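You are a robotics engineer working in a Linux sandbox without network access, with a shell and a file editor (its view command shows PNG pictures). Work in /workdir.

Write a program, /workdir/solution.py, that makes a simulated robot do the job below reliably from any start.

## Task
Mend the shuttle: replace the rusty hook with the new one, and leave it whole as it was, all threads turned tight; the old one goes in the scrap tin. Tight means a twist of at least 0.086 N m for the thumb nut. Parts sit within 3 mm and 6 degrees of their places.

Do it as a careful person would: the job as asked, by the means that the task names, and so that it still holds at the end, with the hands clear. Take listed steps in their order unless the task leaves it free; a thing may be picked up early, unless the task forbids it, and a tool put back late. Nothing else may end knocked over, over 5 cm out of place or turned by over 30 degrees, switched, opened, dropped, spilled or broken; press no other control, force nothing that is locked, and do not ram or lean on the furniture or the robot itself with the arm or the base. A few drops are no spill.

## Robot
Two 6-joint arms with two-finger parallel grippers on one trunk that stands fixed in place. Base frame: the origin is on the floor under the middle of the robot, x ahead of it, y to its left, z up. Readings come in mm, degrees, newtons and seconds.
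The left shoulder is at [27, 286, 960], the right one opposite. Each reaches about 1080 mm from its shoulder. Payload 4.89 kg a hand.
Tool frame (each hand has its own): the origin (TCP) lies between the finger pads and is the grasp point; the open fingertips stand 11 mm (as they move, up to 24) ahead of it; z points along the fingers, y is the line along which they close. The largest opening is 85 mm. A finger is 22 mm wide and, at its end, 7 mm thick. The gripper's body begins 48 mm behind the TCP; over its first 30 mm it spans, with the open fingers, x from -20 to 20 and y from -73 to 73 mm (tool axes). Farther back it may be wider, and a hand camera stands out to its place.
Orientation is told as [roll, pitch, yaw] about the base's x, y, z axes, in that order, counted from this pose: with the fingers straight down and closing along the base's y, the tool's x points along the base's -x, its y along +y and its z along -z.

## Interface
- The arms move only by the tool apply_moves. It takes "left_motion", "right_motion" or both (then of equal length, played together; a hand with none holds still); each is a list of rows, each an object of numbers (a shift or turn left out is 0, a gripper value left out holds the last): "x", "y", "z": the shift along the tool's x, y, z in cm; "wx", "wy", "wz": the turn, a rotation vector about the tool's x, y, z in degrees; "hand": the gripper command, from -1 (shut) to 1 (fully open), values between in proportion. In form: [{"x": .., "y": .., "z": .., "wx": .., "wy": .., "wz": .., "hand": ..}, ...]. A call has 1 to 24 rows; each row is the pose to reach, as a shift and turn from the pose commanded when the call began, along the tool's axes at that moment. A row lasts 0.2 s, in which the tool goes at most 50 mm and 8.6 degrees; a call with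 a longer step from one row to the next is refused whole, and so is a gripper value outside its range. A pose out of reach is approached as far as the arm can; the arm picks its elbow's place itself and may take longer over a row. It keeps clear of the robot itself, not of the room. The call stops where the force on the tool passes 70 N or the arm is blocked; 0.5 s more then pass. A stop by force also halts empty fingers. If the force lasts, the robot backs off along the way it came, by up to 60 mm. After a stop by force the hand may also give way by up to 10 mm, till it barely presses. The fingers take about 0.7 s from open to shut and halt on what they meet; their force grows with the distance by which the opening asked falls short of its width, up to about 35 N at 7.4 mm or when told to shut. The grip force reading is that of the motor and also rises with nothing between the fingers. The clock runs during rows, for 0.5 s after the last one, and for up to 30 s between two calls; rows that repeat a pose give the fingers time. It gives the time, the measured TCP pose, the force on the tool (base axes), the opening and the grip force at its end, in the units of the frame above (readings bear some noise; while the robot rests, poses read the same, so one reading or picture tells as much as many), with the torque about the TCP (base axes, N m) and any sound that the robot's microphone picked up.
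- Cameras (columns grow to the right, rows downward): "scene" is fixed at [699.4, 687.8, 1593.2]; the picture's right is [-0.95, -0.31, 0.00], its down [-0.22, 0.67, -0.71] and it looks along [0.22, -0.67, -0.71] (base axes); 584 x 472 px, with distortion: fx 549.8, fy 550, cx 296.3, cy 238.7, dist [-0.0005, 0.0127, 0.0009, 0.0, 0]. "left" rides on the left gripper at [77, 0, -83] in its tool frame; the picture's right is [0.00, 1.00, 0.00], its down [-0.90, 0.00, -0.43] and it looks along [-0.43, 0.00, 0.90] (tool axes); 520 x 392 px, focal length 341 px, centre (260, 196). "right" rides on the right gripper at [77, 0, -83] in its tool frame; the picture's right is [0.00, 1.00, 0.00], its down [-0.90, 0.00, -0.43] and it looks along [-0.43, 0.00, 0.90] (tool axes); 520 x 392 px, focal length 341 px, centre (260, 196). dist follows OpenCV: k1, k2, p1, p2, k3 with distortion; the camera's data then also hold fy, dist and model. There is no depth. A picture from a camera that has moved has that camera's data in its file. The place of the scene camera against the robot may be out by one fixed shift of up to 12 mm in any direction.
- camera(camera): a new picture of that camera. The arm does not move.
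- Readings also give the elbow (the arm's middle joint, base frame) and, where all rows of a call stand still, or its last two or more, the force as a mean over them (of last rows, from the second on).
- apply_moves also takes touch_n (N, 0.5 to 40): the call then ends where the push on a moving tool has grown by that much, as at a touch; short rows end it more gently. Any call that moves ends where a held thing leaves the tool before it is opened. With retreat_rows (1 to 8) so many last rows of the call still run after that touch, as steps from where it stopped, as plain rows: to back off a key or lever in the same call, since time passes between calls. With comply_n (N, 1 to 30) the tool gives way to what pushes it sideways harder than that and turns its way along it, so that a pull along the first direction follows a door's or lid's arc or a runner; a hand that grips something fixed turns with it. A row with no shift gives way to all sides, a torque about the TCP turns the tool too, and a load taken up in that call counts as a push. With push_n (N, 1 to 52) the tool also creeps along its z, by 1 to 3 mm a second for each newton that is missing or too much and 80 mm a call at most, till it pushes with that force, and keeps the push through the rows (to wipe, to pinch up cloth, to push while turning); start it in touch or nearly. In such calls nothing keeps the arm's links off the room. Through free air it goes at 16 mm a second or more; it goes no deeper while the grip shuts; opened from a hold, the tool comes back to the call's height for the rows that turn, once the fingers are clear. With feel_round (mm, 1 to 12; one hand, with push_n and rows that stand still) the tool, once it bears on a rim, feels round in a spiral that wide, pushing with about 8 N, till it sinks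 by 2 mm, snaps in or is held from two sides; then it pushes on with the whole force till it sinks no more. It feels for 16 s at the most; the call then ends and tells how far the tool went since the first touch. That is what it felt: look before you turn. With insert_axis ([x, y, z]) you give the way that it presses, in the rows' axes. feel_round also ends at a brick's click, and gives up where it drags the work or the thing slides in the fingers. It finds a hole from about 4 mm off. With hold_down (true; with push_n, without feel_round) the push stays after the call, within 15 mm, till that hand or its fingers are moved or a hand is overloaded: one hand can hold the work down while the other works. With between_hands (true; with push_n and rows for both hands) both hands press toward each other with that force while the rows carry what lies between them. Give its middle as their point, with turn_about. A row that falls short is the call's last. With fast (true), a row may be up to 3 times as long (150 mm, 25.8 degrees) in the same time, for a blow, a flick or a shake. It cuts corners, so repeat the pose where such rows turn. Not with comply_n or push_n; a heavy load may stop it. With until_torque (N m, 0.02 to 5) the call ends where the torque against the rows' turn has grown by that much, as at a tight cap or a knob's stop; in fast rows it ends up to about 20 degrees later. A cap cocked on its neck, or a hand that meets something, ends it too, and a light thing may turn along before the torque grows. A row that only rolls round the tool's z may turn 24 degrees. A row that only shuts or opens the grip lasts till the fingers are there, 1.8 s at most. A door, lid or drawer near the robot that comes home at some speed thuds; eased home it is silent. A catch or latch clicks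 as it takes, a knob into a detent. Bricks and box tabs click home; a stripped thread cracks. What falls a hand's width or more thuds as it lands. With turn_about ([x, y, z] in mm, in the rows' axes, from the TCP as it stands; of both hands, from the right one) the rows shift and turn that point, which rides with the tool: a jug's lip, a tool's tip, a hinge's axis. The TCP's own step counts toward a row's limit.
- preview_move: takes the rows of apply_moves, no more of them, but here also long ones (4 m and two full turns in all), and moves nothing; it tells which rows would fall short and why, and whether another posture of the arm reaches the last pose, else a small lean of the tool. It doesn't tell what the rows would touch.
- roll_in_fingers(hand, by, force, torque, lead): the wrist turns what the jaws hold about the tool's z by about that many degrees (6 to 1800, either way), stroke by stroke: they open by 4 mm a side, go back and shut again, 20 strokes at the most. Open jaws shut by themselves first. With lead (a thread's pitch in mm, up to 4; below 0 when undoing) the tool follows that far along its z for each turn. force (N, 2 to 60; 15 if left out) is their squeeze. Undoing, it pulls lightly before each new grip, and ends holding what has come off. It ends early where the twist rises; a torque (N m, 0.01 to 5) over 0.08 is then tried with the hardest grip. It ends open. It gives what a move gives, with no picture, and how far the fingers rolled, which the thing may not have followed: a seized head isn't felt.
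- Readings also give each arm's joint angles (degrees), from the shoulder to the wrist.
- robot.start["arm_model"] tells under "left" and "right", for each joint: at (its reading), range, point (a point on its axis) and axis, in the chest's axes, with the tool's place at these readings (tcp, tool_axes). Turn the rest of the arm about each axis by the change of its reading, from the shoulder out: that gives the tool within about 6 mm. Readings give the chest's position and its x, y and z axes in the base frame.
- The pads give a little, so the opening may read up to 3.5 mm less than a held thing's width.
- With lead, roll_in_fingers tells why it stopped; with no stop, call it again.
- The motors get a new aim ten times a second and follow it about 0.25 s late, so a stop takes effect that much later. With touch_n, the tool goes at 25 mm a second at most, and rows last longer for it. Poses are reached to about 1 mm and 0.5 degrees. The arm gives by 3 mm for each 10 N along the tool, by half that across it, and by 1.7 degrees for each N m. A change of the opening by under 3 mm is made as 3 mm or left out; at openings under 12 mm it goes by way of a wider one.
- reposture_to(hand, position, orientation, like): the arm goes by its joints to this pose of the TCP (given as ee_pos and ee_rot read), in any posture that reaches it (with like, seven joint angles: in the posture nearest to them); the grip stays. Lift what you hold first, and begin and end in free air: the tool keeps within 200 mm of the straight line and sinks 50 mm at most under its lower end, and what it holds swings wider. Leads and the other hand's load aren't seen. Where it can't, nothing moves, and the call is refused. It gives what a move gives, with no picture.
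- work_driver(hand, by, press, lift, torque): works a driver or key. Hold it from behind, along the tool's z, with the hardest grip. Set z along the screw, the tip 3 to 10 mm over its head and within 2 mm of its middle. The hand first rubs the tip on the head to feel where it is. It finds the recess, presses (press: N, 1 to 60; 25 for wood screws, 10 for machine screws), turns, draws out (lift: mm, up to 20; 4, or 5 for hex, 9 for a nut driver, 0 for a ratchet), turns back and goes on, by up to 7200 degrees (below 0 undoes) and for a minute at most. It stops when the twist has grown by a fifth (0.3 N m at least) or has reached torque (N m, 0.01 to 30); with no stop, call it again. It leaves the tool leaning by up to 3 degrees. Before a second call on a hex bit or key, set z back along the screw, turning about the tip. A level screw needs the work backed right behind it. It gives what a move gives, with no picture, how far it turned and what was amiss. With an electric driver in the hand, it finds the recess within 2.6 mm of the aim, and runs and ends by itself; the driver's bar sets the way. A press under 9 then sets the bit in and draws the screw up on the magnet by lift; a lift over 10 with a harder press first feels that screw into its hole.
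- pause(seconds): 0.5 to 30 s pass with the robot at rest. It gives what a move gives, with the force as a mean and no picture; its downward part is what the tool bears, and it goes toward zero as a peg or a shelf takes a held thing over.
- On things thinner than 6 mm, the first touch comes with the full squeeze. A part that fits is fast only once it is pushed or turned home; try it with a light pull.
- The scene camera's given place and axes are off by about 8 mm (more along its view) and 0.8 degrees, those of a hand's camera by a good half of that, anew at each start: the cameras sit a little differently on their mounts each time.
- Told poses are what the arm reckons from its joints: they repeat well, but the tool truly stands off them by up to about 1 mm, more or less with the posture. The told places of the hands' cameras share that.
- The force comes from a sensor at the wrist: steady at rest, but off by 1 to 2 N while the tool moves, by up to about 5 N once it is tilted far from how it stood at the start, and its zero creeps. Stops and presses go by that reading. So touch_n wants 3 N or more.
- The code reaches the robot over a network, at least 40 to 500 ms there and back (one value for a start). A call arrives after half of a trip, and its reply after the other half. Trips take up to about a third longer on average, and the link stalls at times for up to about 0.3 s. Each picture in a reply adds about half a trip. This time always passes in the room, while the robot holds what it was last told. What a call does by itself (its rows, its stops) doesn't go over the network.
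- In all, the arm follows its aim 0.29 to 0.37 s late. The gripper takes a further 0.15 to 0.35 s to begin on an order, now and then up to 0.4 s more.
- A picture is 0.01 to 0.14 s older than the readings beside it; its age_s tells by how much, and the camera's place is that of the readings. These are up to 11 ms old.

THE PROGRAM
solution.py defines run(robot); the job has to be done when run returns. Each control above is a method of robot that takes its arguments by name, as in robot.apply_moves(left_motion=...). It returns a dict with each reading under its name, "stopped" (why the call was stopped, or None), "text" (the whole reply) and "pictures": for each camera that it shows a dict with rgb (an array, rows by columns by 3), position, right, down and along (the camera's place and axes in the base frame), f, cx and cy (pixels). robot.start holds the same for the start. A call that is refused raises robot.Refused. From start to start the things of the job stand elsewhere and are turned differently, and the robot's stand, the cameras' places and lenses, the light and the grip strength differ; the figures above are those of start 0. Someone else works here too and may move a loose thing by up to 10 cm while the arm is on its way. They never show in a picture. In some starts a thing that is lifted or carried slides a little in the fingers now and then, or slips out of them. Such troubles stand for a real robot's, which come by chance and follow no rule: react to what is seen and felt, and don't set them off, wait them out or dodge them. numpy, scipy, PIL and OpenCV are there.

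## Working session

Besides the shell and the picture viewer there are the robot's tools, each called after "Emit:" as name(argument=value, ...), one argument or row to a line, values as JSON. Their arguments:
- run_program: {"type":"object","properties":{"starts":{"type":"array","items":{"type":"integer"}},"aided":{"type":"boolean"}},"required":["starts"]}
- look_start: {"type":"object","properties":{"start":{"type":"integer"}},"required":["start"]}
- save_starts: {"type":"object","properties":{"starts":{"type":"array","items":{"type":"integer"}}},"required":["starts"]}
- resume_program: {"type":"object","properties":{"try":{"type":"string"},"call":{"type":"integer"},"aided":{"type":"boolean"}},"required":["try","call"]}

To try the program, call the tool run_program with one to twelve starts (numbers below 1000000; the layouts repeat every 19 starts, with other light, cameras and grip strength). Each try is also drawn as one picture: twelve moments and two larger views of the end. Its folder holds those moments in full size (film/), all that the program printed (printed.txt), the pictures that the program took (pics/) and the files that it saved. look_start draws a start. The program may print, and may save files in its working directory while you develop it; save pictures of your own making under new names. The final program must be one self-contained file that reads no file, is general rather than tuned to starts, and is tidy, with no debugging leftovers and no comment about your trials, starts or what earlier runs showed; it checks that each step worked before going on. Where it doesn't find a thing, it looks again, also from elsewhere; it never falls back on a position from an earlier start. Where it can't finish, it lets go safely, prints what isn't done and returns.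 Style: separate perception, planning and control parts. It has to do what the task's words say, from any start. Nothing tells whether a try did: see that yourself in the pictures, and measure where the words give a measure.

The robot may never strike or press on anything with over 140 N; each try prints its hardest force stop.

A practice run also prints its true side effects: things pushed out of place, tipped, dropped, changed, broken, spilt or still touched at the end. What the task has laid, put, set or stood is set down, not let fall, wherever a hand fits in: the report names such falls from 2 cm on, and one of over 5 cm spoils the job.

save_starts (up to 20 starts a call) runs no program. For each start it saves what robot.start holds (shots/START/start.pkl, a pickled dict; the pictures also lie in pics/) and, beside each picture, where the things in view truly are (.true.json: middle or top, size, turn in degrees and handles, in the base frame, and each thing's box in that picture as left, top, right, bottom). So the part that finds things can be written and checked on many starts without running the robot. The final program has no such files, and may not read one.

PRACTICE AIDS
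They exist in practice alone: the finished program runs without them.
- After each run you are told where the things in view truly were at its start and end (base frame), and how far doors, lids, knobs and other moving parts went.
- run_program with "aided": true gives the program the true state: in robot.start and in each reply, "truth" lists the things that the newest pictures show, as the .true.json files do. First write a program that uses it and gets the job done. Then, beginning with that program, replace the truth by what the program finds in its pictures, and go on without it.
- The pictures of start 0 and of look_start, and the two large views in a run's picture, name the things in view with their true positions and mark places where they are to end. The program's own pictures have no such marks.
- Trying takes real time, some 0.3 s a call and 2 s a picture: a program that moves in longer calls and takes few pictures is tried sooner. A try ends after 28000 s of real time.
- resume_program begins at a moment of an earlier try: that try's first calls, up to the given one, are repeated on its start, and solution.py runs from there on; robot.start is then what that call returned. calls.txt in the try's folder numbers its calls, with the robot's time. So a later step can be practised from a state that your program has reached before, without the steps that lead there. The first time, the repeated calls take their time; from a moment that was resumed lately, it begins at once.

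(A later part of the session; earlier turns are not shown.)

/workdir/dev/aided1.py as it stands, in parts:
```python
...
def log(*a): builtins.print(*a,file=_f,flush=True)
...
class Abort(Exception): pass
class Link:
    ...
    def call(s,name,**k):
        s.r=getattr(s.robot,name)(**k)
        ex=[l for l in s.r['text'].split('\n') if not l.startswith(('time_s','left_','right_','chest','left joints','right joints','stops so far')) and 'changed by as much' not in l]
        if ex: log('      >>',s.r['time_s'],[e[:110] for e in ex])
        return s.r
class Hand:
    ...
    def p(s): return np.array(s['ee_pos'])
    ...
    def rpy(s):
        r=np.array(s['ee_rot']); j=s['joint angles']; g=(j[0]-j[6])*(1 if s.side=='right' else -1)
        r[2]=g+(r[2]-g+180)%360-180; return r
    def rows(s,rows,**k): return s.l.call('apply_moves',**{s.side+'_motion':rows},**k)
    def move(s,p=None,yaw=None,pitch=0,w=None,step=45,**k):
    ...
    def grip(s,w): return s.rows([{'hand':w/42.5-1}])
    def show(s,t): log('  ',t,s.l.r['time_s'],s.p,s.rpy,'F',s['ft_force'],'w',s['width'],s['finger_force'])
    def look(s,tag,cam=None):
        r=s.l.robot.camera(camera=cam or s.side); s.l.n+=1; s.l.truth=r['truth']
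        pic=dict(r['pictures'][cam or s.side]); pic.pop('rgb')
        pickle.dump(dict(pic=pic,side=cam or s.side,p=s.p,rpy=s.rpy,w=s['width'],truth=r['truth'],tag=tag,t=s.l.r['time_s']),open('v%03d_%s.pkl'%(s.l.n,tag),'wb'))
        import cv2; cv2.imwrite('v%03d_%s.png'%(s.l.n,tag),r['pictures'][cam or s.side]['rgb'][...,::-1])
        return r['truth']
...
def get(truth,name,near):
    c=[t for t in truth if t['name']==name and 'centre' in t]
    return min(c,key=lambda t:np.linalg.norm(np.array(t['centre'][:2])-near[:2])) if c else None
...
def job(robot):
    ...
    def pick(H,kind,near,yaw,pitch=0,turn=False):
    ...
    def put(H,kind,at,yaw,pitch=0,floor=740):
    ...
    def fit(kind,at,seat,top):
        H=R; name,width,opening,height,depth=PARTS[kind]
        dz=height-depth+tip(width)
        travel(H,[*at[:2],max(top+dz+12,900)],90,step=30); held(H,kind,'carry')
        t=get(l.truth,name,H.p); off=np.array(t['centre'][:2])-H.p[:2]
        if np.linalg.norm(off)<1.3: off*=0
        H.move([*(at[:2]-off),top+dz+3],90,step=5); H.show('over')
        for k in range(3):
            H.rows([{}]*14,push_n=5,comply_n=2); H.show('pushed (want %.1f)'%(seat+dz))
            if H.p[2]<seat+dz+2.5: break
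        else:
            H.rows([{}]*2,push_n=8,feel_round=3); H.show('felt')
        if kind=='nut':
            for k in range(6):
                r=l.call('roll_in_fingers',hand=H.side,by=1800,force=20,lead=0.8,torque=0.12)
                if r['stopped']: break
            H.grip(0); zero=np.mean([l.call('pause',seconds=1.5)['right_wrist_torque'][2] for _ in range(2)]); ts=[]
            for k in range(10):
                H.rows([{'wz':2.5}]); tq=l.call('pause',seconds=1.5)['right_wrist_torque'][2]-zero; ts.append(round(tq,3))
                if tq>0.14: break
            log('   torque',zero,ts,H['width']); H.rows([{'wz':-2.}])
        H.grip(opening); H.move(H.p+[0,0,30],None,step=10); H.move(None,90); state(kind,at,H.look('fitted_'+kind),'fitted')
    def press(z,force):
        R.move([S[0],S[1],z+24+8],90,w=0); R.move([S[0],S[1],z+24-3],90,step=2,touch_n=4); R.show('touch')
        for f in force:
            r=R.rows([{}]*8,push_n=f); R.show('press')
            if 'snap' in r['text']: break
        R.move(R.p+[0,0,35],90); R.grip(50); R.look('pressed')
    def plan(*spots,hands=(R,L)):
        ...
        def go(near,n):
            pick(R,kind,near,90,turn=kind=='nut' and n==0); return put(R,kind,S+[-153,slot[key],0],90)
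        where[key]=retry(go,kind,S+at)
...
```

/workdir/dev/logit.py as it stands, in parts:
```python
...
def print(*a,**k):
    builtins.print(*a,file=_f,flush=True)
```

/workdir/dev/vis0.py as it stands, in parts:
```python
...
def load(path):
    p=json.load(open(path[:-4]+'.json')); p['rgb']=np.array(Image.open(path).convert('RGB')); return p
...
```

```bash
cd /workdir; cat runs/014_start1/log.txt | cut -c1-220
```

```text
OFF cover
   hover cover ([695.0, -50.0, 850.0], -90.0, 0)
   gripped 25.4 [695.  -49.8 874.8] [ 0.3  0.  90.3] F [-2.3, -1.2, -0.1] w 58.0 32.6
      >> 29.1 ['heard: pop']
   lifted 29.1 [695.3 -49.2 919.6] [-0.1 -0.2 90.3] F [0.1, 0.5, -1.2] w 58.0 32.7
   held lift cover [-0.1 -0.7 24.6] (-90.0, 0) 58.0
   held carry cover [ 0.3  0.4 25.2] (-90.0, 0) 58.0
   down 41.9 [ 542.3 -385.   785. ] [ 0.2 -0.1 90.3] F [-0.4, -0.2, 0.4] w 58.0 32.9
   put cover ([542.0, -385.0, 760.0], -90.0, 0)
OFF case
   hover case ([695.0, -50.0, 857.0], -90.0, 0)
   gripped 70.3 [694.8 -49.9 875.3] [-0.1  0.  89.7] F [-1.5, 0.2, 0.1] w 24.8 32.8
      >> 73.1 ['heard: pop']
   lifted 73.1 [695.2 -49.7 905.4] [-0.3  0.  89.7] F [0.1, 0.6, -1.0] w 24.8 33.1
   held lift case [ 0.3  0.3 18.4] (-90.0, 0) 24.8
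   held carry case [ 0.   0.2 18.7] (-90.0, 0) 24.8
   down 85.4 [ 542.  -285.1  766.2] [ 0.   0.  90.2] F [0.7, 0.3, 0.4] w 24.8 33.1
   put case ([542.0, -285.0, 748.0], -89.0, 0)
OFF bobbin
   hover bobbin ([695.0, -50.0, 855.0], -90.0, 0)
   gripped 99.5 [695.4 -49.4 874.7] [-0.1 -0.2 90.3] F [-0.6, 0.1, -0.1] w 20.5 33.2
   lifted 102.3 [695.2 -49.5 904.3] [ 0.3  0.1 90.3] F [0.3, 0.1, -1.3] w 20.5 33.2
   held lift bobbin [ 0.5  0.1 20.3] (-91.0, 1) 20.5
   held carry bobbin [ 0.6  0.3 19.5] (-105.0, 0) 19.4
   down 114.4 [ 541.4 -240.   765.6] [ 0.1 -0.3 89.9] F [-0.3, -0.2, 0.9] w 19.4 32.6
   put bobbin ([541.0, -240.0, 746.0], -105.0, 0)
OFF nutA
   hover nut ([695.0, -88.0, 853.0], -90.0, 0)
      >> 189.4 ['fingers rolled: -800.0', 'strokes: 5']
      >> 265.7 ['fingers rolled: -900.0', 'strokes: 6']
      >> 311.6 ['fingers rolled: -540.0', 'strokes: 4', 'stopped: it has come off its thread and is still held']
   gripped 311.6 [694.3 -87.1 881.7] [ -0.6   0.  170.4] F [-0.3, 0.0, -1.3] w 18.0 32.6
   lifted 314.3 [694.1 -87.3 911.6] [  0.1   0.  170.4] F [0.2, -0.1, -0.9] w 18.0 32.9
   held lift nut [ 1.   0.5 18.6] (-10.0, 1) 18.0
   held carry nut [ 1.6 -0.  18.6] (-90.0, 1) 18.0
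   down 326.8 [ 542.1 -200.4  764.8] [ 0.1 -0.1 89.8] F [0.3, -0.5, -0.1] w 18.0 32.5
   put nut ([542.0, -201.0, 746.0], -91.0, 0)
OFF nutB
   hover nut ([695.0, -12.0, 853.0], -90.0, 0)
      >> 402.4 ['fingers rolled: -800.0', 'strokes: 5']
      >> 465.1 ['fingers rolled: -720.0', 'strokes: 5']
      >> 525.3 ['fingers rolled: -720.0', 'strokes: 5', 'stopped: it has come off its thread and is still held']
   gripped 525.3 [695.5 -11.8 884. ] [  0.6  -0.4 169.8] F [-0.7, -0.1, -1.6] w 18.0 32.6
   lifted 528.0 [695.3 -11.8 913.8] [  0.3   0.  169.8] F [-0.5, 0.0, -1.9] w 18.0 33.2
   held lift nut [-0.1  1.1 20.8] (-10.0, 1) 18.0
   held carry nut [-0.1 -0.5 21.6] (-90.0, 1) 18.0
   down 540.0 [ 542.3 -159.9  767.3] [ 0.  -0.4 90.2] F [-0.7, 0.4, -0.2] w 18.0 33.0
   put nut ([542.0, -160.0, 746.0], -90.0, 0)
OFF ring
   hover ring ([695.0, -50.0, 843.0], -90.0, 0)
   gripped 554.6 [695.2 -49.7 861.7] [-0.1  0.3 90.2] F [-0.9, 0.0, 2.4] w 50.0 32.3
   lifted 557.4 [695.1 -49.7 890.9] [-0.2  0.3 90.2] F [-0.7, -0.1, -2.6] w 50.0 31.3
   held lift ring [ 0.2 -0.8 18.9] (-94.0, 0) 50.0
   held carry ring [ 0.  -0.5 19.6] (-94.0, 0) 50.0
   down 568.8 [542.  -79.9 763.3] [ 0.3  0.  90.2] F [-0.3, 1.0, -0.6] w 50.0 32.2
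   put ring ([542.0, -80.0, 744.0], -94.0, 0)
OFF old
   hover old ([695.0, -50.0, 841.0], -90.0, 0)
   gripped 601.4 [695.  -49.8 864.3] [ 0.   0.  90.3] F [-0.5, 0.3, -0.7] w 22.7 32.7
   lifted 604.2 [695.2 -49.8 894.3] [ 0.   0.  90.3] F [-0.9, 0.3, -1.9] w 22.7 33.3
   held lift old [ 0.2  0.2 22.3] (-90.0, 0) 22.7
   held carry old [ 0.4 -0.4 23.3] (-90.0, 0) 22.7
   down 615.8 [542.3   5.1 770.4] [-0.1  0.1 89.9] F [-0.6, 0.5, -0.6] w 22.7 32.4
   put old ([543.0, 5.0, 747.0], -90.0, 0)
plan old left [-70, 0] 0
   hover old ([543.0, 5.0, 747.0], -90.0, 0)
   gripped 640.3 [542.9   4.5 769.6] [ -0.2  -0.1 -69.9] F [0.4, 0.3, 0.3] w 24.1 33.1
   lifted 643.1 [543.2   4.7 799.4] [  0.3  -0.1 -70. ] F [-0.1, 0.2, -0.5] w 24.1 32.6
   held lift old [ 0.4 -0.2 22.4] (-90.0, 1) 24.1
   held carry old [ 0.3 -0.7 22. ] (-20.0, 0) 24.1
   down 656.0 [646.3 283.1 773.6] [-0.2  0.3  0. ] F [0.4, 0.1, 0.8] w 24.1 33.0
   put old ([646.0, 283.0, 751.0], -21.0, 0)
plan new right [-90, 90] 0
   hover new ([730.0, 64.0, 747.0], -103.0, 0)
   gripped 674.1 [729.7  63.7 769.1] [  0.   -0.1 -90. ] F [-0.2, 0.4, 0.1] w 24.1 32.9
   lifted 676.9 [729.6  63.6 799.7] [  0.   -0.1 -90. ] F [-0.3, 0.6, -1.0] w 24.1 32.5
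   held lift new [ 0.4  0.4 21.7] (-103.0, 0) 24.1
   held carry new [ 1.9 -0.8 22.2] (77.0, 0) 24.1
   down 693.9 [541.8   5.  769.2] [-0.1 -0.2 90. ] F [0.2, 0.2, -0.4] w 24.1 33.0
   put new ([542.0, 3.0, 747.0], 77.0, 0)
ON new
   hover new ([542.0, 3.0, 747.0], 77.0, 0)
   gripped 707.1 [542.6   3.1 770. ] [-0.1  0.3 90. ] F [-0.7, 0.1, 0.1] w 24.1 32.8
   lifted 709.9 [542.7   2.6 799.6] [ 0.1 -0.1 90. ] F [-0.6, 0.9, -0.8] w 24.1 33.1
   held lift new [-0.4 -0.3 22.6] (77.0, 1) 24.1
   held carry new [-0.4  0.1 22.8] (77.0, 0) 24.1
   over 718.7 [694.5 -49.4 893.6] [ 0.2 -0.1 90. ] F [-0.8, 0.4, -0.7] w 24.1 32.7
   pushed (want 864.1) 722.5 [694.9 -50.  866.1] [ 0.2 -0.1 90. ] F [-0.5, 0.5, -0.8] w 24.1 32.9
   fitted new ([695.0, -50.0, 841.0], 78.0, 0)
ON ring
   hover ring ([542.0, -80.0, 744.0], -94.0, 0)
   gripped 752.1 [541.7 -80.7 761.8] [ 0.1  0.  89.7] F [-0.7, 0.8, -0.4] w 50.0 31.8
   lifted 754.9 [541.6 -80.5 791.8] [ 0.1  0.  89.7] F [-0.8, 0.4, -1.5] w 50.0 32.5
   held lift ring [-0.5 -0.4 17.8] (-94.0, 0) 50.0
   held carry ring [-0.1 -0.7 17.5] (-93.0, 1) 50.0
   over 764.0 [694.6 -50.5 883. ] [-0.1 -0.1 89.7] F [-1.1, 0.2, -1.1] w 50.0 32.6
   pushed (want 860.9) 767.8 [694.9 -50.3 878.7] [-0.1 -0.1 89.7] F [-2.1, -0.4, 4.0] w 50.0 33.0
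   pushed (want 860.9) 771.5 [695.  -50.3 878.7] [-0.1 -0.2 89.7] F [-2.1, -0.2, 3.9] w 50.0 32.3
   pushed (want 860.9) 775.3 [695.1 -50.2 878.7] [-0.1 -0.2 89.7] F [-2.1, -0.6, 3.9] w 50.0 32.5
      >> 780.5 ['the right tool went since the first touch: [2.1, -1.2, -6.7]', 'stopped in row 2 (right hand): it sank and bears again, or is held from two sides; the commanded pose is now t']
   felt 780.5 [697.1 -51.3 872.1] [ 0.2 -0.7 89.6] F [-1.1, 0.5, 0.8] w 50.0 32.6
   fitted ring ([697.0, -51.0, 854.0], -94.0, 10)
ON nutB
   hover nut ([542.0, -160.0, 746.0], -90.0, 0)
   gripped 795.8 [ 542.  -159.8  766. ] [ 0.2 -0.3 89.7] F [-0.3, 0.3, 0.1] w 18.0 32.8
   lifted 798.5 [ 542.  -159.5  796. ] [-0.1  0.1 89.7] F [-0.9, 0.9, -0.9] w 18.0 32.6
   held lift nut [ 0.5  0.  20. ] (-90.0, 0) 18.0
   held carry nut [-0.2  0.1 19.8] (-89.0, 0) 18.0
   over 807.9 [695.3 -11.9 891.2] [-0.3 -0.1 89.9] F [-2.4, 0.4, 9.0] w 18.0 33.1
   pushed (want 877.3) 811.7 [695.5 -11.8 890.9] [-0.2  0.1 89.9] F [-2.2, 0.5, 4.2] w 18.0 33.3
   pushed (want 877.3) 815.5 [695.6 -11.9 890.9] [-0.2  0.1 89.9] F [-2.2, 0.3, 4.0] w 18.0 32.9
   pushed (want 877.3) 819.3 [695.6 -11.9 890.9] [-0.2  0.1 89.9] F [-2.0, 0.3, 4.3] w 18.0 32.0
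      >> 836.4 ['the right tool went since the first touch: [-2.5, 0.3, -0.2]']
   felt 836.4 [693.2 -11.7 890.7] [-0.5  0.1 88.5] F [-0.5, -4.4, 8.2] w 18.0 32.4
      >> 858.5 ['heard: thud', 'fingers rolled: 220.0', 'strokes: 2', 'stopped: the grip shut on nothing']
   torque 0.02 [np.float64(0.0), np.float64(-0.01), np.float64(0.0), np.float64(-0.01), np.float64(-0.02), np.float64(0.0), np.float64(0.0), np.float64(-0.02), np.float64(0.0), np.float64(-0.01)] 0.0
   fitted nut None
ON nutA
   hover nut ([542.0, -201.0, 746.0], -91.0, 0)
   gripped 918.2 [ 542.6 -200.5  765. ] [-0.2 -0.1 90. ] F [-1.0, -0.3, 0.0] w 18.0 33.3
   lifted 921.0 [ 542.3 -200.5  795.3] [ 0.2  0.1 90. ] F [-1.3, 0.0, -1.2] w 18.0 32.8
   held lift nut [ 1.5  0.2 19.3] (-91.0, 0) 18.0
   held carry nut [ 1.  -0.2 18.4] (-113.0, 0) 16.9
   over 930.2 [694.7 -88.  885.9] [-0.2  0.  89.9] F [-0.8, 0.3, -0.5] w 16.9 32.6
   pushed (want 877.3) 934.0 [694.6 -87.3 876.8] [-0.2  0.  90. ] F [-2.2, -0.1, 4.3] w 16.9 33.0
      >> 998.6 ['fingers rolled: 1120.0', 'strokes: 7']
      >> 1077.8 ['fingers rolled: 557.0', 'strokes: 8']
      >> 1117.4 ['fingers rolled: 481.0', 'strokes: 5', 'stopped: the twist at the wrist rose to the torque asked for']
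   torque 0.03 [np.float64(0.09), np.float64(0.14), np.float64(0.3)] 17.3
   fitted nut ([691.0, -85.0, 853.0], -113.0, 0)
ON bobbin
   hover bobbin ([541.0, -240.0, 746.0], -105.0, 0)
   gripped 1154.3 [ 541.1 -239.9  764.5] [ 0.2  0.2 89.9] F [-1.1, 0.2, -0.3] w 19.4 32.8
   lifted 1157.1 [ 541.  -239.8  795.3] [-0.2 -0.1 89.9] F [-0.8, 0.1, -0.5] w 19.4 32.4
   held lift bobbin [ 0.2  0.1 19.3] (-106.0, 1) 19.4
   held carry bobbin [ 0.9  0.2 18.6] (-106.0, 0) 19.4
   over 1166.7 [695.2 -50.  889.1] [ 0.6 -0.1 89.9] F [-0.5, 0.2, -0.4] w 19.4 32.8
   pushed (want 874.2) 1170.5 [695.3 -50.1 884.9] [ 0.4 -0.2 89.9] F [-0.5, 0.0, 5.0] w 19.4 33.0
   pushed (want 874.2) 1174.3 [695.3 -50.2 884.8] [ 0.5 -0.2 89.9] F [-0.6, -0.6, 5.0] w 19.4 33.4
   pushed (want 874.2) 1178.1 [695.4 -50.2 884.6] [ 0.6 -0.2 89.9] F [-2.2, -0.8, 5.8] w 20.2 33.2
      >> 1195.2 ['the right tool went since the first touch: [-0.9, 3.4, -0.4]']
   felt 1195.2 [694.7 -46.8 884.3] [ 0.3  0.2 89.5] F [-4.3, -4.9, 8.2] w 19.1 32.6
   fitted bobbin ([706.0, -44.0, 858.0], -84.0, 105)
ON case
   hover case ([542.0, -285.0, 748.0], -89.0, 0)
   gripped 1211.5 [ 541.8 -285.5  767.3] [ 0.2 -0.3 90. ] F [-0.6, 0.2, 0.2] w 24.8 32.7
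   lifted 1214.3 [ 542.  -285.2  797. ] [-0.1  0.1 90. ] F [-1.1, -0.6, -0.6] w 24.8 32.7
   held lift case [-0.2  0.  20. ] (-89.0, 1) 24.8
   held carry case [-0.2 -0.2 19.9] (-89.0, 1) 24.8
   over 1224.1 [695.  -49.6 894.3] [ 0.  -0.6 90. ] F [-2.0, 0.1, 6.8] w 24.8 32.7
   pushed (want 877.6) 1227.9 [695.5 -50.  894. ] [ 0.  -0.5 90. ] F [-0.5, -0.1, 3.7] w 24.8 32.4
   pushed (want 877.6) 1231.7 [695.8 -50.3 893.9] [-0.1 -0.5 90. ] F [-0.8, -0.1, 5.0] w 24.8 32.5
   pushed (want 877.6) 1235.5 [695.9 -50.3 893.9] [-0.1 -0.5 90. ] F [-0.7, -0.2, 4.9] w 24.8 32.6
      >> 1252.7 ['the right tool went since the first touch: [0.2, -0.4, -2.6]']
   felt 1252.7 [695.9 -50.7 891.4] [-0.1  0.  89.1] F [-1.2, -0.7, 7.0] w 24.8 32.7
   fitted case ([693.0, -66.0, 860.0], 68.0, 143)
   touch 1263.0 [695.1 -49.8 884.7] [-0.1  0.  90.1] F [-1.4, -0.1, -0.5] w 0.0 26.5
   press 1265.6 [695.5 -49.7 884. ] [-0.1 -0.1 90.1] F [-3.6, -1.7, 11.8] w 0.0 26.6
   press 1268.1 [695.5 -49.8 883.9] [-0.1 -0.2 90.1] F [-5.3, -2.6, 19.5] w 0.0 26.6
   press 1270.8 [695.5 -49.8 883.9] [-0.2 -0.2 90.1] F [-6.8, -3.5, 25.7] w 0.0 26.8
   press 1273.3 [695.5 -49.8 883.8] [-0.2 -0.3 90.1] F [-8.2, -4.2, 31.8] w 0.0 26.4
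ON cover
   hover cover ([542.0, -385.0, 760.0], -90.0, 0)
   gripped 1288.9 [ 542.4 -385.   784.7] [ 0.3 -0.1 89.8] F [-0.8, -0.6, -0.3] w 58.0 32.4
   lifted 1292.5 [ 542.2 -384.9  830. ] [ 0.   0.4 89.8] F [-1.4, -0.4, -0.9] w 58.0 33.0
   held lift cover [-0.1  0.2 24. ] (-90.0, 1) 58.0
   held carry cover [ 0.3 -0.2 24.7] (-90.0, 0) 58.0
   over 1302.2 [694.7 -49.9 911.4] [ 0.1 -0.1 90.3] F [-0.9, -0.2, -0.6] w 58.0 32.9
   pushed (want 876.2) 1306.0 [694.4 -49.6 891.3] [ 0.3 -0.1 90.3] F [-1.9, -0.8, 5.9] w 58.0 32.6
   pushed (want 876.2) 1309.8 [694.5 -49.6 891.3] [ 0.3 -0.1 90.3] F [-1.7, -0.5, 4.0] w 58.0 32.6
   pushed (want 876.2) 1313.5 [694.5 -49.5 891.3] [ 0.3 -0.1 90.3] F [-2.4, -0.9, 5.9] w 58.0 33.4
      >> 1330.8 ['the right tool went since the first touch: [-2.9, 0.0, 0.1]']
   felt 1330.8 [691.5 -49.7 891.7] [ 0.   0.3 89.4] F [-0.4, -3.8, 7.7] w 58.0 32.7
   fitted cover ([692.0, -50.0, 867.0], -91.0, 0)
      >> 1338.9 ['stopped in row 2 (right hand): the held thing left the tool; the commanded pose is now the measured one']
   touch 1340.4 [695.7 -48.9 910.5] [ 0.  -0.1 90.3] F [-1.5, -0.3, 0.1] w 0.0 23.2
   press 1342.9 [696.4 -48.3 910.2] [-0.3  0.  90.3] F [-4.7, -1.6, 18.8] w 0.0 23.1
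   press 1345.5 [696.4 -48.4 910. ] [-0.6 -0.2 90.4] F [-5.3, -1.4, 28.3] w 0.0 23.1
   press 1348.1 [696.7 -48.2 910. ] [-0.7 -0.2 90.4] F [-5.6, -1.8, 34.0] w 0.0 23.1
   press 1350.8 [697.4 -48.  910. ] [-0.8 -0.1 90.5] F [-6.1, -2.2, 39.6] w 0.0 23.4
      >> 1352.1 ['stopped in row 2 (right hand): the held thing left the tool; the commanded pose is now the measured one']
DONE
```

View /workdir/runs/014_start1/film.png

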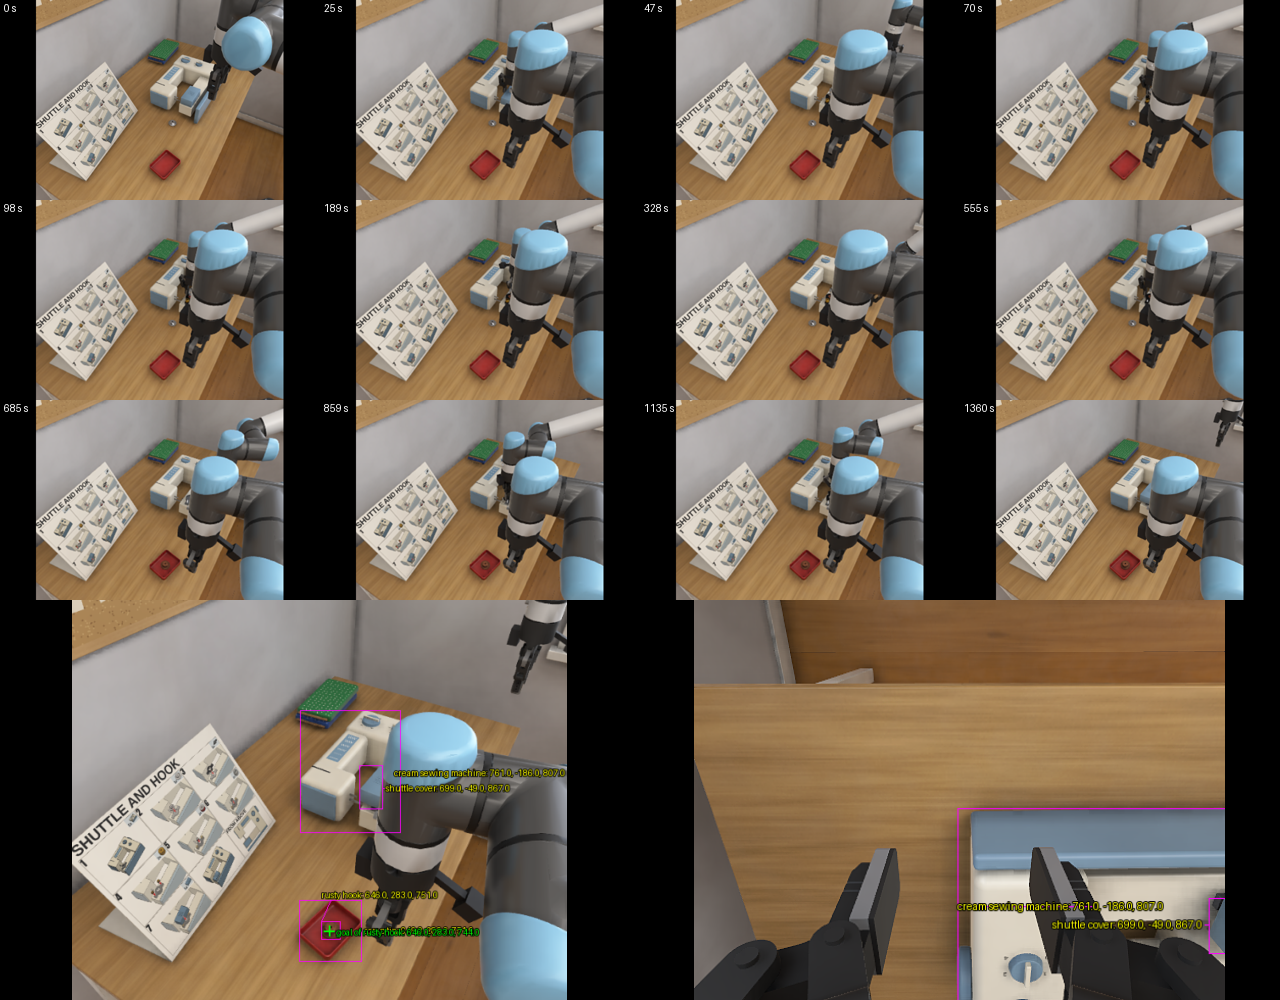

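```bash
cd /workdir; python3 - <<'E'
s=open('dev/aided1.py').read()
s=s.replace("""        t=get(l.truth,name,H.p); off=np.array(t['centre'][:2])-H.p[:2]
        if np.linalg.norm(off)<1.3: off*=0
        H.move([*(at[:2]-off),top+dz+3],90,step=5); H.show('over')
        for k in range(3):
            H.rows([{}]*14,push_n=5,comply_n=2); H.show('pushed (want %.1f)'%(seat+dz))
            if H.p[2]<seat+dz+2.5: break
        else:
            H.rows([{}]*2,push_n=8,feel_round=3); H.show('felt')
""","""        t=get(l.truth,name,H.p); off=np.array(t['centre'][:2])-H.p[:2]
        if np.linalg.norm(off)<1.0: off*=0
        m=get(l.truth,'cream sewing machine',at) or next((t_ for t_ in l.truth if 'machine' in t_['name']),None)
        if m:
            d=np.array(m['centre'][:2])-S[:2]-[69,-140]; log('   machine',d,m['yaw'])
            if abs(d).max()>0.5: at=at+np.r_[d,0]
        dy=(-90-t['yaw']+90)%180-90 if kind in('ring','cover','case') else 0
        H.move([*(at[:2]-off),top+dz+3],H.rpy[2]+dy,step=5); H.show('over'); H.look('over_'+kind)
        for k in range(2):
            H.rows([{}]*14,push_n=5,comply_n=2); H.show('pushed (want %.1f)'%(seat+dz))
            if H.p[2]<seat+dz+3.5: break
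        else:
            H.rows([{}]*2,push_n=8,feel_round=3); H.show('felt')
            if H.p[2]>seat+dz+3.5: H.look('stuck_'+kind); raise Abort('stuck '+kind)
        H.look('seated_'+kind)
""")
s=s.replace("R.move([S[0],S[1],z+24+8],90,w=0);","R.grip(0); R.move([S[0],S[1],z+24+8],90);")
s=s.replace("R.move(R.p+[0,0,35],90); R.grip(50); R.look('pressed')","R.grip(12); R.move(R.p+[0,0,35],90); R.grip(50); R.look('pressed')")
s=s.replace("tq=l.call('pause',seconds=1.5)['right_wrist_torque'][2]-zero; ts.append(round(tq,3))","tq=l.call('pause',seconds=1.5)['right_wrist_torque'][2]-zero; ts.append(float(round(tq,3)))")
s=s.replace("pick(R,kind,near,90,turn=kind=='nut' and n==0); return put(R,kind,S+[-153,slot[key],0],90)","y={'bobbin':75,'ring':86}.get(kind,90); pick(R,kind,near,y,turn=kind=='nut' and n==0); return put(R,kind,S+[-153,slot[key],0],90)")
open('dev/aided1.py','w').write(s)
E
grep -n "'name'" shots/*/pics/000_scene.true.json | head -0; python3 - <<'E'
import json,glob
for i in range(19):
    t=json.load(open(f'/workdir/shots/{i}/pics/000_scene.true.json'))['things']
    print(i,[(x['name'],x.get('centre')) for x in t if 'centre' in x])
E
cp dev/aided1.py solution.py; python3 -c "import ast;ast.parse(open('/workdir/solution.py').read())"
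```

```text
0 [('new hook', [948.0, 235.0, 747.0]), ('shuttle cover', [845.0, -50.0, 850.0]), ('cream sewing machine', [914.0, -190.0, 807.0])]
1 [('new hook', [730.0, 64.0, 747.0]), ('shuttle cover', [695.0, -50.0, 850.0]), ('cream sewing machine', [764.0, -190.0, 807.0]), ('scrap tin', [646.0, 283.0, 751.0])]
2 [('new hook', [773.0, -26.0, 747.0]), ('shuttle cover', [695.0, -150.0, 850.0]), ('cream sewing machine', [764.0, -290.0, 807.0]), ('scrap tin', [756.0, 125.0, 751.0])]
3 [('new hook', [822.0, 38.0, 747.0]), ('shuttle cover', [745.0, -100.0, 850.0]), ('scrap tin', [758.0, 170.0, 751.0])]
4 [('new hook', [971.0, -2.0, 747.0]), ('shuttle cover', [845.0, -150.0, 850.0])]
5 [('new hook', [807.0, 27.0, 747.0]), ('shuttle cover', [795.0, -150.0, 850.0])]
6 [('new hook', [697.0, 31.0, 747.0]), ('shuttle cover', [645.0, -100.0, 850.0]), ('cream sewing machine', [714.0, -240.0, 807.0]), ('scrap tin', [730.0, 144.0, 751.0])]
7 [('new hook', [795.0, 23.0, 747.0]), ('shuttle cover', [645.0, -100.0, 850.0]), ('cream sewing machine', [714.0, -240.0, 807.0])]
8 [('new hook', [897.0, 84.0, 747.0]), ('shuttle cover', [795.0, -50.0, 850.0]), ('scrap tin', [880.0, 240.0, 751.0])]
9 [('new hook', [916.0, 49.0, 747.0]), ('shuttle cover', [795.0, -100.0, 850.0])]
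10 [('new hook', [781.0, 107.0, 747.0]), ('shuttle cover', [745.0, -150.0, 850.0]), ('cream sewing machine', [814.0, -290.0, 807.0]), ('scrap tin', [827.0, 231.0, 751.0])]
11 [('new hook', [786.0, 84.0, 747.0]), ('shuttle cover', [695.0, -50.0, 850.0]), ('scrap tin', [676.0, 230.0, 751.0]), ('cream sewing machine', [764.0, -190.0, 807.0])]
12 [('new hook', [765.0, 90.0, 747.0]), ('shuttle cover', [745.0, -50.0, 850.0]), ('scrap tin', [736.0, 319.0, 751.0]), ('cream sewing machine', [814.0, -190.0, 807.0])]
13 [('new hook', [813.0, -43.0, 747.0]), ('shuttle cover', [745.0, -150.0, 850.0]), ('scrap tin', [826.0, 198.0, 751.0])]
14 [('new hook', [822.0, 51.0, 747.0]), ('shuttle cover', [695.0, -100.0, 850.0]), ('scrap tin', [680.0, 195.0, 751.0]), ('cream sewing machine', [764.0, -240.0, 807.0])]
15 [('new hook', [888.0, -35.0, 747.0]), ('shuttle cover', [845.0, -150.0, 850.0]), ('scrap tin', [798.0, 10.0, 751.0])]
16 [('new hook', [878.0, 141.0, 747.0]), ('shuttle cover', [845.0, -100.0, 850.0]), ('scrap tin', [821.0, 31.0, 751.0])]
17 [('new hook', [796.0, 125.0, 747.0]), ('shuttle cover', [745.0, -50.0, 850.0]), ('cream sewing machine', [814.0, -190.0, 807.0])]
18 [('new hook', [976.0, 117.0, 747.0]), ('shuttle cover', [795.0, -50.0, 850.0]), ('scrap tin', [812.0, 162.0, 751.0])]
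```

Emit:
run_program(
  starts=[2,3,4,5,6,7,8,12,13,15,16,18],
  aided=true,
)

```text
start 2: the program ran to its end; ended at 1011 s after 326 calls; force stops 2, the hardest at 70 N; side effects: none; picture: runs/015_start2/film.png
truly, at the start (base frame, mm): new hook middle [773.0, -26.0, 747.0], turned 97.0 degrees; shuttle cover middle [695.0, -150.0, 850.0], turned -90.0 degrees; scrap tin top [756.0, 125.0, 744.0], turned -99.0 degrees; cream sewing machine middle [764.0, -290.0, 807.0], turned -90.0 degrees; scrap tin middle [756.0, 125.0, 751.0], turned -99.0 degrees
truly, at the end (base frame, mm): new hook middle [698.0, -150.0, 841.0], turned -88.0 degrees; race ring middle [699.0, -150.0, 843.0], turned -90.0 degrees; wound bobbin middle [542.0, -340.0, 746.0], turned -57.0 degrees; thumb nut middle [581.0, -193.0, 746.0], turned -91.0 degrees; thumb nut middle [698.0, -111.0, 853.0], turned -124.0 degrees; bobbin case middle [543.0, -384.0, 748.0], turned -90.0 degrees; shuttle cover middle [542.0, -485.0, 760.0], turned -90.0 degrees; rusty hook middle [757.0, 124.0, 751.0], turned -180.0 degrees; scrap tin top [756.0, 125.0, 744.0], turned -99.0 degrees; cream sewing machine middle [766.0, -290.0, 807.0], turned -90.0 degrees; scrap tin middle [756.0, 125.0, 751.0], turned -99.0 degrees
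ABORT slips

start 3: the program ran to its end; ended at 1355 s after 399 calls; force stops 0; side effects: none; picture: runs/015_start3/film.png
truly, at the start (base frame, mm): new hook middle [822.0, 38.0, 747.0], turned -49.0 degrees; shuttle cover middle [745.0, -100.0, 850.0], turned -90.0 degrees; scrap tin top [758.0, 170.0, 744.0], turned -110.0 degrees; scrap tin middle [758.0, 170.0, 751.0], turned -110.0 degrees
truly, at the end (base frame, mm): new hook middle [745.0, -100.0, 841.0], turned -119.0 degrees; race ring middle [745.0, -100.0, 843.0], turned -90.0 degrees; shuttle cover middle [745.0, -100.0, 850.0], turned -89.0 degrees; rusty hook middle [760.0, 171.0, 751.0], turned -20.0 degrees; scrap tin top [758.0, 170.0, 744.0], turned -110.0 degrees; cream sewing machine middle [814.0, -240.0, 807.0], turned -90.0 degrees

start 4: the program ran to its end; ended at 1394 s after 412 calls; force stops 0; side effects: shuttle cover is still touched; picture: runs/015_start4/film.png
truly, at the start (base frame, mm): new hook middle [971.0, -2.0, 747.0], turned 103.0 degrees; shuttle cover middle [845.0, -150.0, 850.0], turned -90.0 degrees; scrap tin top [832.0, 191.0, 744.0], turned -99.0 degrees
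truly, at the end (base frame, mm): new hook middle [842.0, -152.0, 841.0], turned 102.0 degrees; shuttle cover middle [843.0, -152.0, 851.0], turned -90.0 degrees; rusty hook middle [832.0, 191.0, 751.0], turned -42.0 degrees; scrap tin top [832.0, 191.0, 744.0], turned -99.0 degrees; cream sewing machine middle [912.0, -291.0, 807.0], turned -89.0 degrees; scrap tin middle [832.0, 191.0, 751.0], turned -99.0 degrees; leaflet middle [1116.0, 142.0, 873.0], turned -90.0 degrees
ABORT stuck cover

start 5: the program ran to its end; ended at 1328 s after 393 calls; force stops 0; side effects: none; picture: runs/015_start5/film.png
truly, at the start (base frame, mm): new hook middle [807.0, 27.0, 747.0], turned -26.0 degrees; shuttle cover middle [795.0, -150.0, 850.0], turned -90.0 degrees; scrap tin top [928.0, 55.0, 744.0], turned -142.0 degrees
truly, at the end (base frame, mm): shuttle cover middle [795.0, -150.0, 850.0], turned -90.0 degrees; rusty hook middle [927.0, 55.0, 751.0], turned -74.0 degrees; scrap tin top [928.0, 55.0, 744.0], turned -142.0 degrees

start 6: the program ran to its end; ended at 1274 s after 408 calls; force stops 0; side effects: none; picture: runs/015_start6/film.png
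truly, at the start (base frame, mm): new hook middle [697.0, 31.0, 747.0], turned 18.0 degrees; shuttle cover middle [645.0, -100.0, 850.0], turned -90.0 degrees; scrap tin top [730.0, 144.0, 744.0], turned 64.0 degrees; cream sewing machine middle [714.0, -240.0, 807.0], turned -90.0 degrees; scrap tin middle [730.0, 144.0, 751.0], turned 64.0 degrees
truly, at the end (base frame, mm): new hook middle [646.0, -101.0, 841.0], turned -162.0 degrees; shuttle cover middle [646.0, -100.0, 850.0], turned -89.0 degrees; rusty hook middle [729.0, 144.0, 751.0], turned 180.0 degrees; scrap tin top [730.0, 144.0, 744.0], turned 64.0 degrees; cream sewing machine middle [714.0, -240.0, 807.0], turned -90.0 degrees

start 7: the program ran to its end; ended at 782 s after 263 calls; force stops 3, the hardest at 70 N; side effects: none; picture: runs/015_start7/film.png
truly, at the start (base frame, mm): new hook middle [795.0, 23.0, 747.0], turned 167.0 degrees; shuttle cover middle [645.0, -100.0, 850.0], turned -90.0 degrees; scrap tin top [776.0, 205.0, 744.0], turned -15.0 degrees; cream sewing machine middle [714.0, -240.0, 807.0], turned -90.0 degrees
truly, at the end (base frame, mm): new hook middle [647.0, -100.0, 841.0], turned -18.0 degrees; race ring middle [515.0, -47.0, 744.0], turned -82.0 degrees; rusty hook middle [776.0, 205.0, 751.0], turned -21.0 degrees; scrap tin top [776.0, 205.0, 744.0], turned -15.0 degrees; cream sewing machine middle [715.0, -240.0, 807.0], turned -90.0 degrees; scrap tin middle [776.0, 205.0, 751.0], turned -15.0 degrees
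ABORT slips

start 8: the program ran to its end; ended at 1244 s after 406 calls; force stops 0; side effects: none; picture: runs/015_start8/film.png
truly, at the start (base frame, mm): new hook middle [897.0, 84.0, 747.0], turned -29.0 degrees; shuttle cover middle [795.0, -50.0, 850.0], turned -90.0 degrees; scrap tin top [880.0, 240.0, 744.0], turned -48.0 degrees; scrap tin middle [880.0, 240.0, 751.0], turned -48.0 degrees
truly, at the end (base frame, mm): new hook middle [795.0, -50.0, 841.0], turned -41.0 degrees; race ring middle [795.0, -50.0, 843.0], turned -90.0 degrees; thumb nut middle [795.0, -12.0, 853.0], turned -104.0 degrees; shuttle cover middle [795.0, -50.0, 850.0], turned -89.0 degrees; rusty hook middle [880.0, 240.0, 751.0], turned -20.0 degrees; scrap tin top [880.0, 240.0, 744.0], turned -48.0 degrees

start 12: the program ran to its end; ended at 1379 s after 431 calls; force stops 0; side effects: none; picture: runs/015_start12/film.png
truly, at the start (base frame, mm): new hook middle [765.0, 90.0, 747.0], turned -135.0 degrees; shuttle cover middle [745.0, -50.0, 850.0], turned -90.0 degrees; scrap tin top [736.0, 319.0, 744.0], turned -69.0 degrees; scrap tin middle [736.0, 319.0, 751.0], turned -69.0 degrees; cream sewing machine middle [814.0, -190.0, 807.0], turned -90.0 degrees
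truly, at the end (base frame, mm): shuttle cover middle [745.0, -50.0, 850.0], turned -90.0 degrees; rusty hook middle [735.0, 319.0, 751.0], turned -20.0 degrees; scrap tin top [736.0, 319.0, 744.0], turned -69.0 degrees; scrap tin middle [736.0, 319.0, 751.0], turned -69.0 degrees; cream sewing machine middle [814.0, -190.0, 807.0], turned -90.0 degrees

start 13: the program ran to its end; ended at 778 s after 267 calls; force stops 5, the hardest at 70 N; side effects: none; picture: runs/015_start13/film.png
truly, at the start (base frame, mm): new hook middle [813.0, -43.0, 747.0], turned 93.0 degrees; shuttle cover middle [745.0, -150.0, 850.0], turned -90.0 degrees; scrap tin top [826.0, 198.0, 744.0], turned -122.0 degrees; scrap tin middle [826.0, 198.0, 751.0], turned -122.0 degrees
truly, at the end (base frame, mm): new hook middle [708.0, -148.0, 841.0], turned -82.0 degrees; race ring middle [614.0, -172.0, 744.0], turned -101.0 degrees; thumb nut middle [592.0, -261.0, 746.0], turned -107.0 degrees; rusty hook middle [827.0, 198.0, 751.0], turned -19.0 degrees; scrap tin top [826.0, 198.0, 744.0], turned -122.0 degrees; cream sewing machine middle [791.0, -280.0, 807.0], turned -84.0 degrees
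ABORT slips

start 15: the program ran to its end; ended at 583 s after 165 calls; force stops 0; side effects: hook rusty was dropped, not set down; picture: runs/015_start15/film.png
truly, at the start (base frame, mm): new hook middle [888.0, -35.0, 747.0], turned -121.0 degrees; shuttle cover middle [845.0, -150.0, 850.0], turned -90.0 degrees; scrap tin top [798.0, 10.0, 744.0], turned -85.0 degrees; scrap tin middle [798.0, 10.0, 751.0], turned -85.0 degrees
truly, at the end (base frame, mm): new hook middle [888.0, -35.0, 747.0], turned -121.0 degrees; race ring middle [692.0, -180.0, 744.0], turned -78.0 degrees; bobbin case middle [692.0, -385.0, 748.0], turned -91.0 degrees; shuttle cover middle [693.0, -485.0, 760.0], turned -90.0 degrees; rusty hook middle [912.0, -180.0, 747.0], turned 57.0 degrees; scrap tin top [798.0, 10.0, 744.0], turned -85.0 degrees; scrap tin middle [798.0, 10.0, 751.0], turned -85.0 degrees; cream sewing machine middle [914.0, -290.0, 807.0], turned -90.0 degrees
ABORT slipped old {'name': 'rusty hook', 'centre': [912.0, -180.0, 747.0], 'size': [40.0, 38.0, 15.0], 'yaw': 57.0, 'tilt': 180, 'foot_top_z': [740.0, 755.0]}

start 16: the program ran to its end; ended at 694 s after 211 calls; force stops 0; side effects: none; picture: runs/015_start16/film.png
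truly, at the start (base frame, mm): new hook middle [878.0, 141.0, 747.0], turned -48.0 degrees; shuttle cover middle [845.0, -100.0, 850.0], turned -90.0 degrees; scrap tin top [821.0, 31.0, 744.0], turned -14.0 degrees; scrap tin middle [821.0, 31.0, 751.0], turned -14.0 degrees
truly, at the end (base frame, mm): new hook middle [878.0, 141.0, 747.0], turned -48.0 degrees; race ring middle [692.0, -130.0, 744.0], turned -78.0 degrees; wound bobbin middle [692.0, -289.0, 746.0], turned -66.0 degrees; thumb nut middle [692.0, -250.0, 746.0], turned -91.0 degrees; bobbin case middle [692.0, -335.0, 748.0], turned -76.0 degrees; shuttle cover middle [693.0, -435.0, 760.0], turned -90.0 degrees; rusty hook middle [694.0, 34.0, 747.0], turned -104.0 degrees; scrap tin top [771.0, 31.0, 744.0], turned -14.0 degrees; scrap tin middle [771.0, 31.0, 751.0], turned -14.0 degrees; cream sewing machine middle [914.0, -240.0, 807.0], turned -90.0 degrees
ABORT slips

start 18: the program ran to its end; ended at 1259 s after 405 calls; force stops 0; side effects: none; picture: runs/015_start18/film.png
truly, at the start (base frame, mm): new hook middle [976.0, 117.0, 747.0], turned 111.0 degrees; shuttle cover middle [795.0, -50.0, 850.0], turned -90.0 degrees; scrap tin top [812.0, 162.0, 744.0], turned -41.0 degrees; scrap tin middle [812.0, 162.0, 751.0], turned -41.0 degrees
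truly, at the end (base frame, mm): new hook middle [795.0, -50.0, 841.0], turned 96.0 degrees; race ring middle [795.0, -51.0, 843.0], turned -90.0 degrees; thumb nut middle [795.0, -12.0, 853.0], turned -111.0 degrees; shuttle cover middle [795.0, -50.0, 850.0], turned -90.0 degrees; rusty hook middle [812.0, 162.0, 751.0], turned -19.0 degrees; scrap tin top [812.0, 162.0, 744.0], turned -41.0 degrees
```

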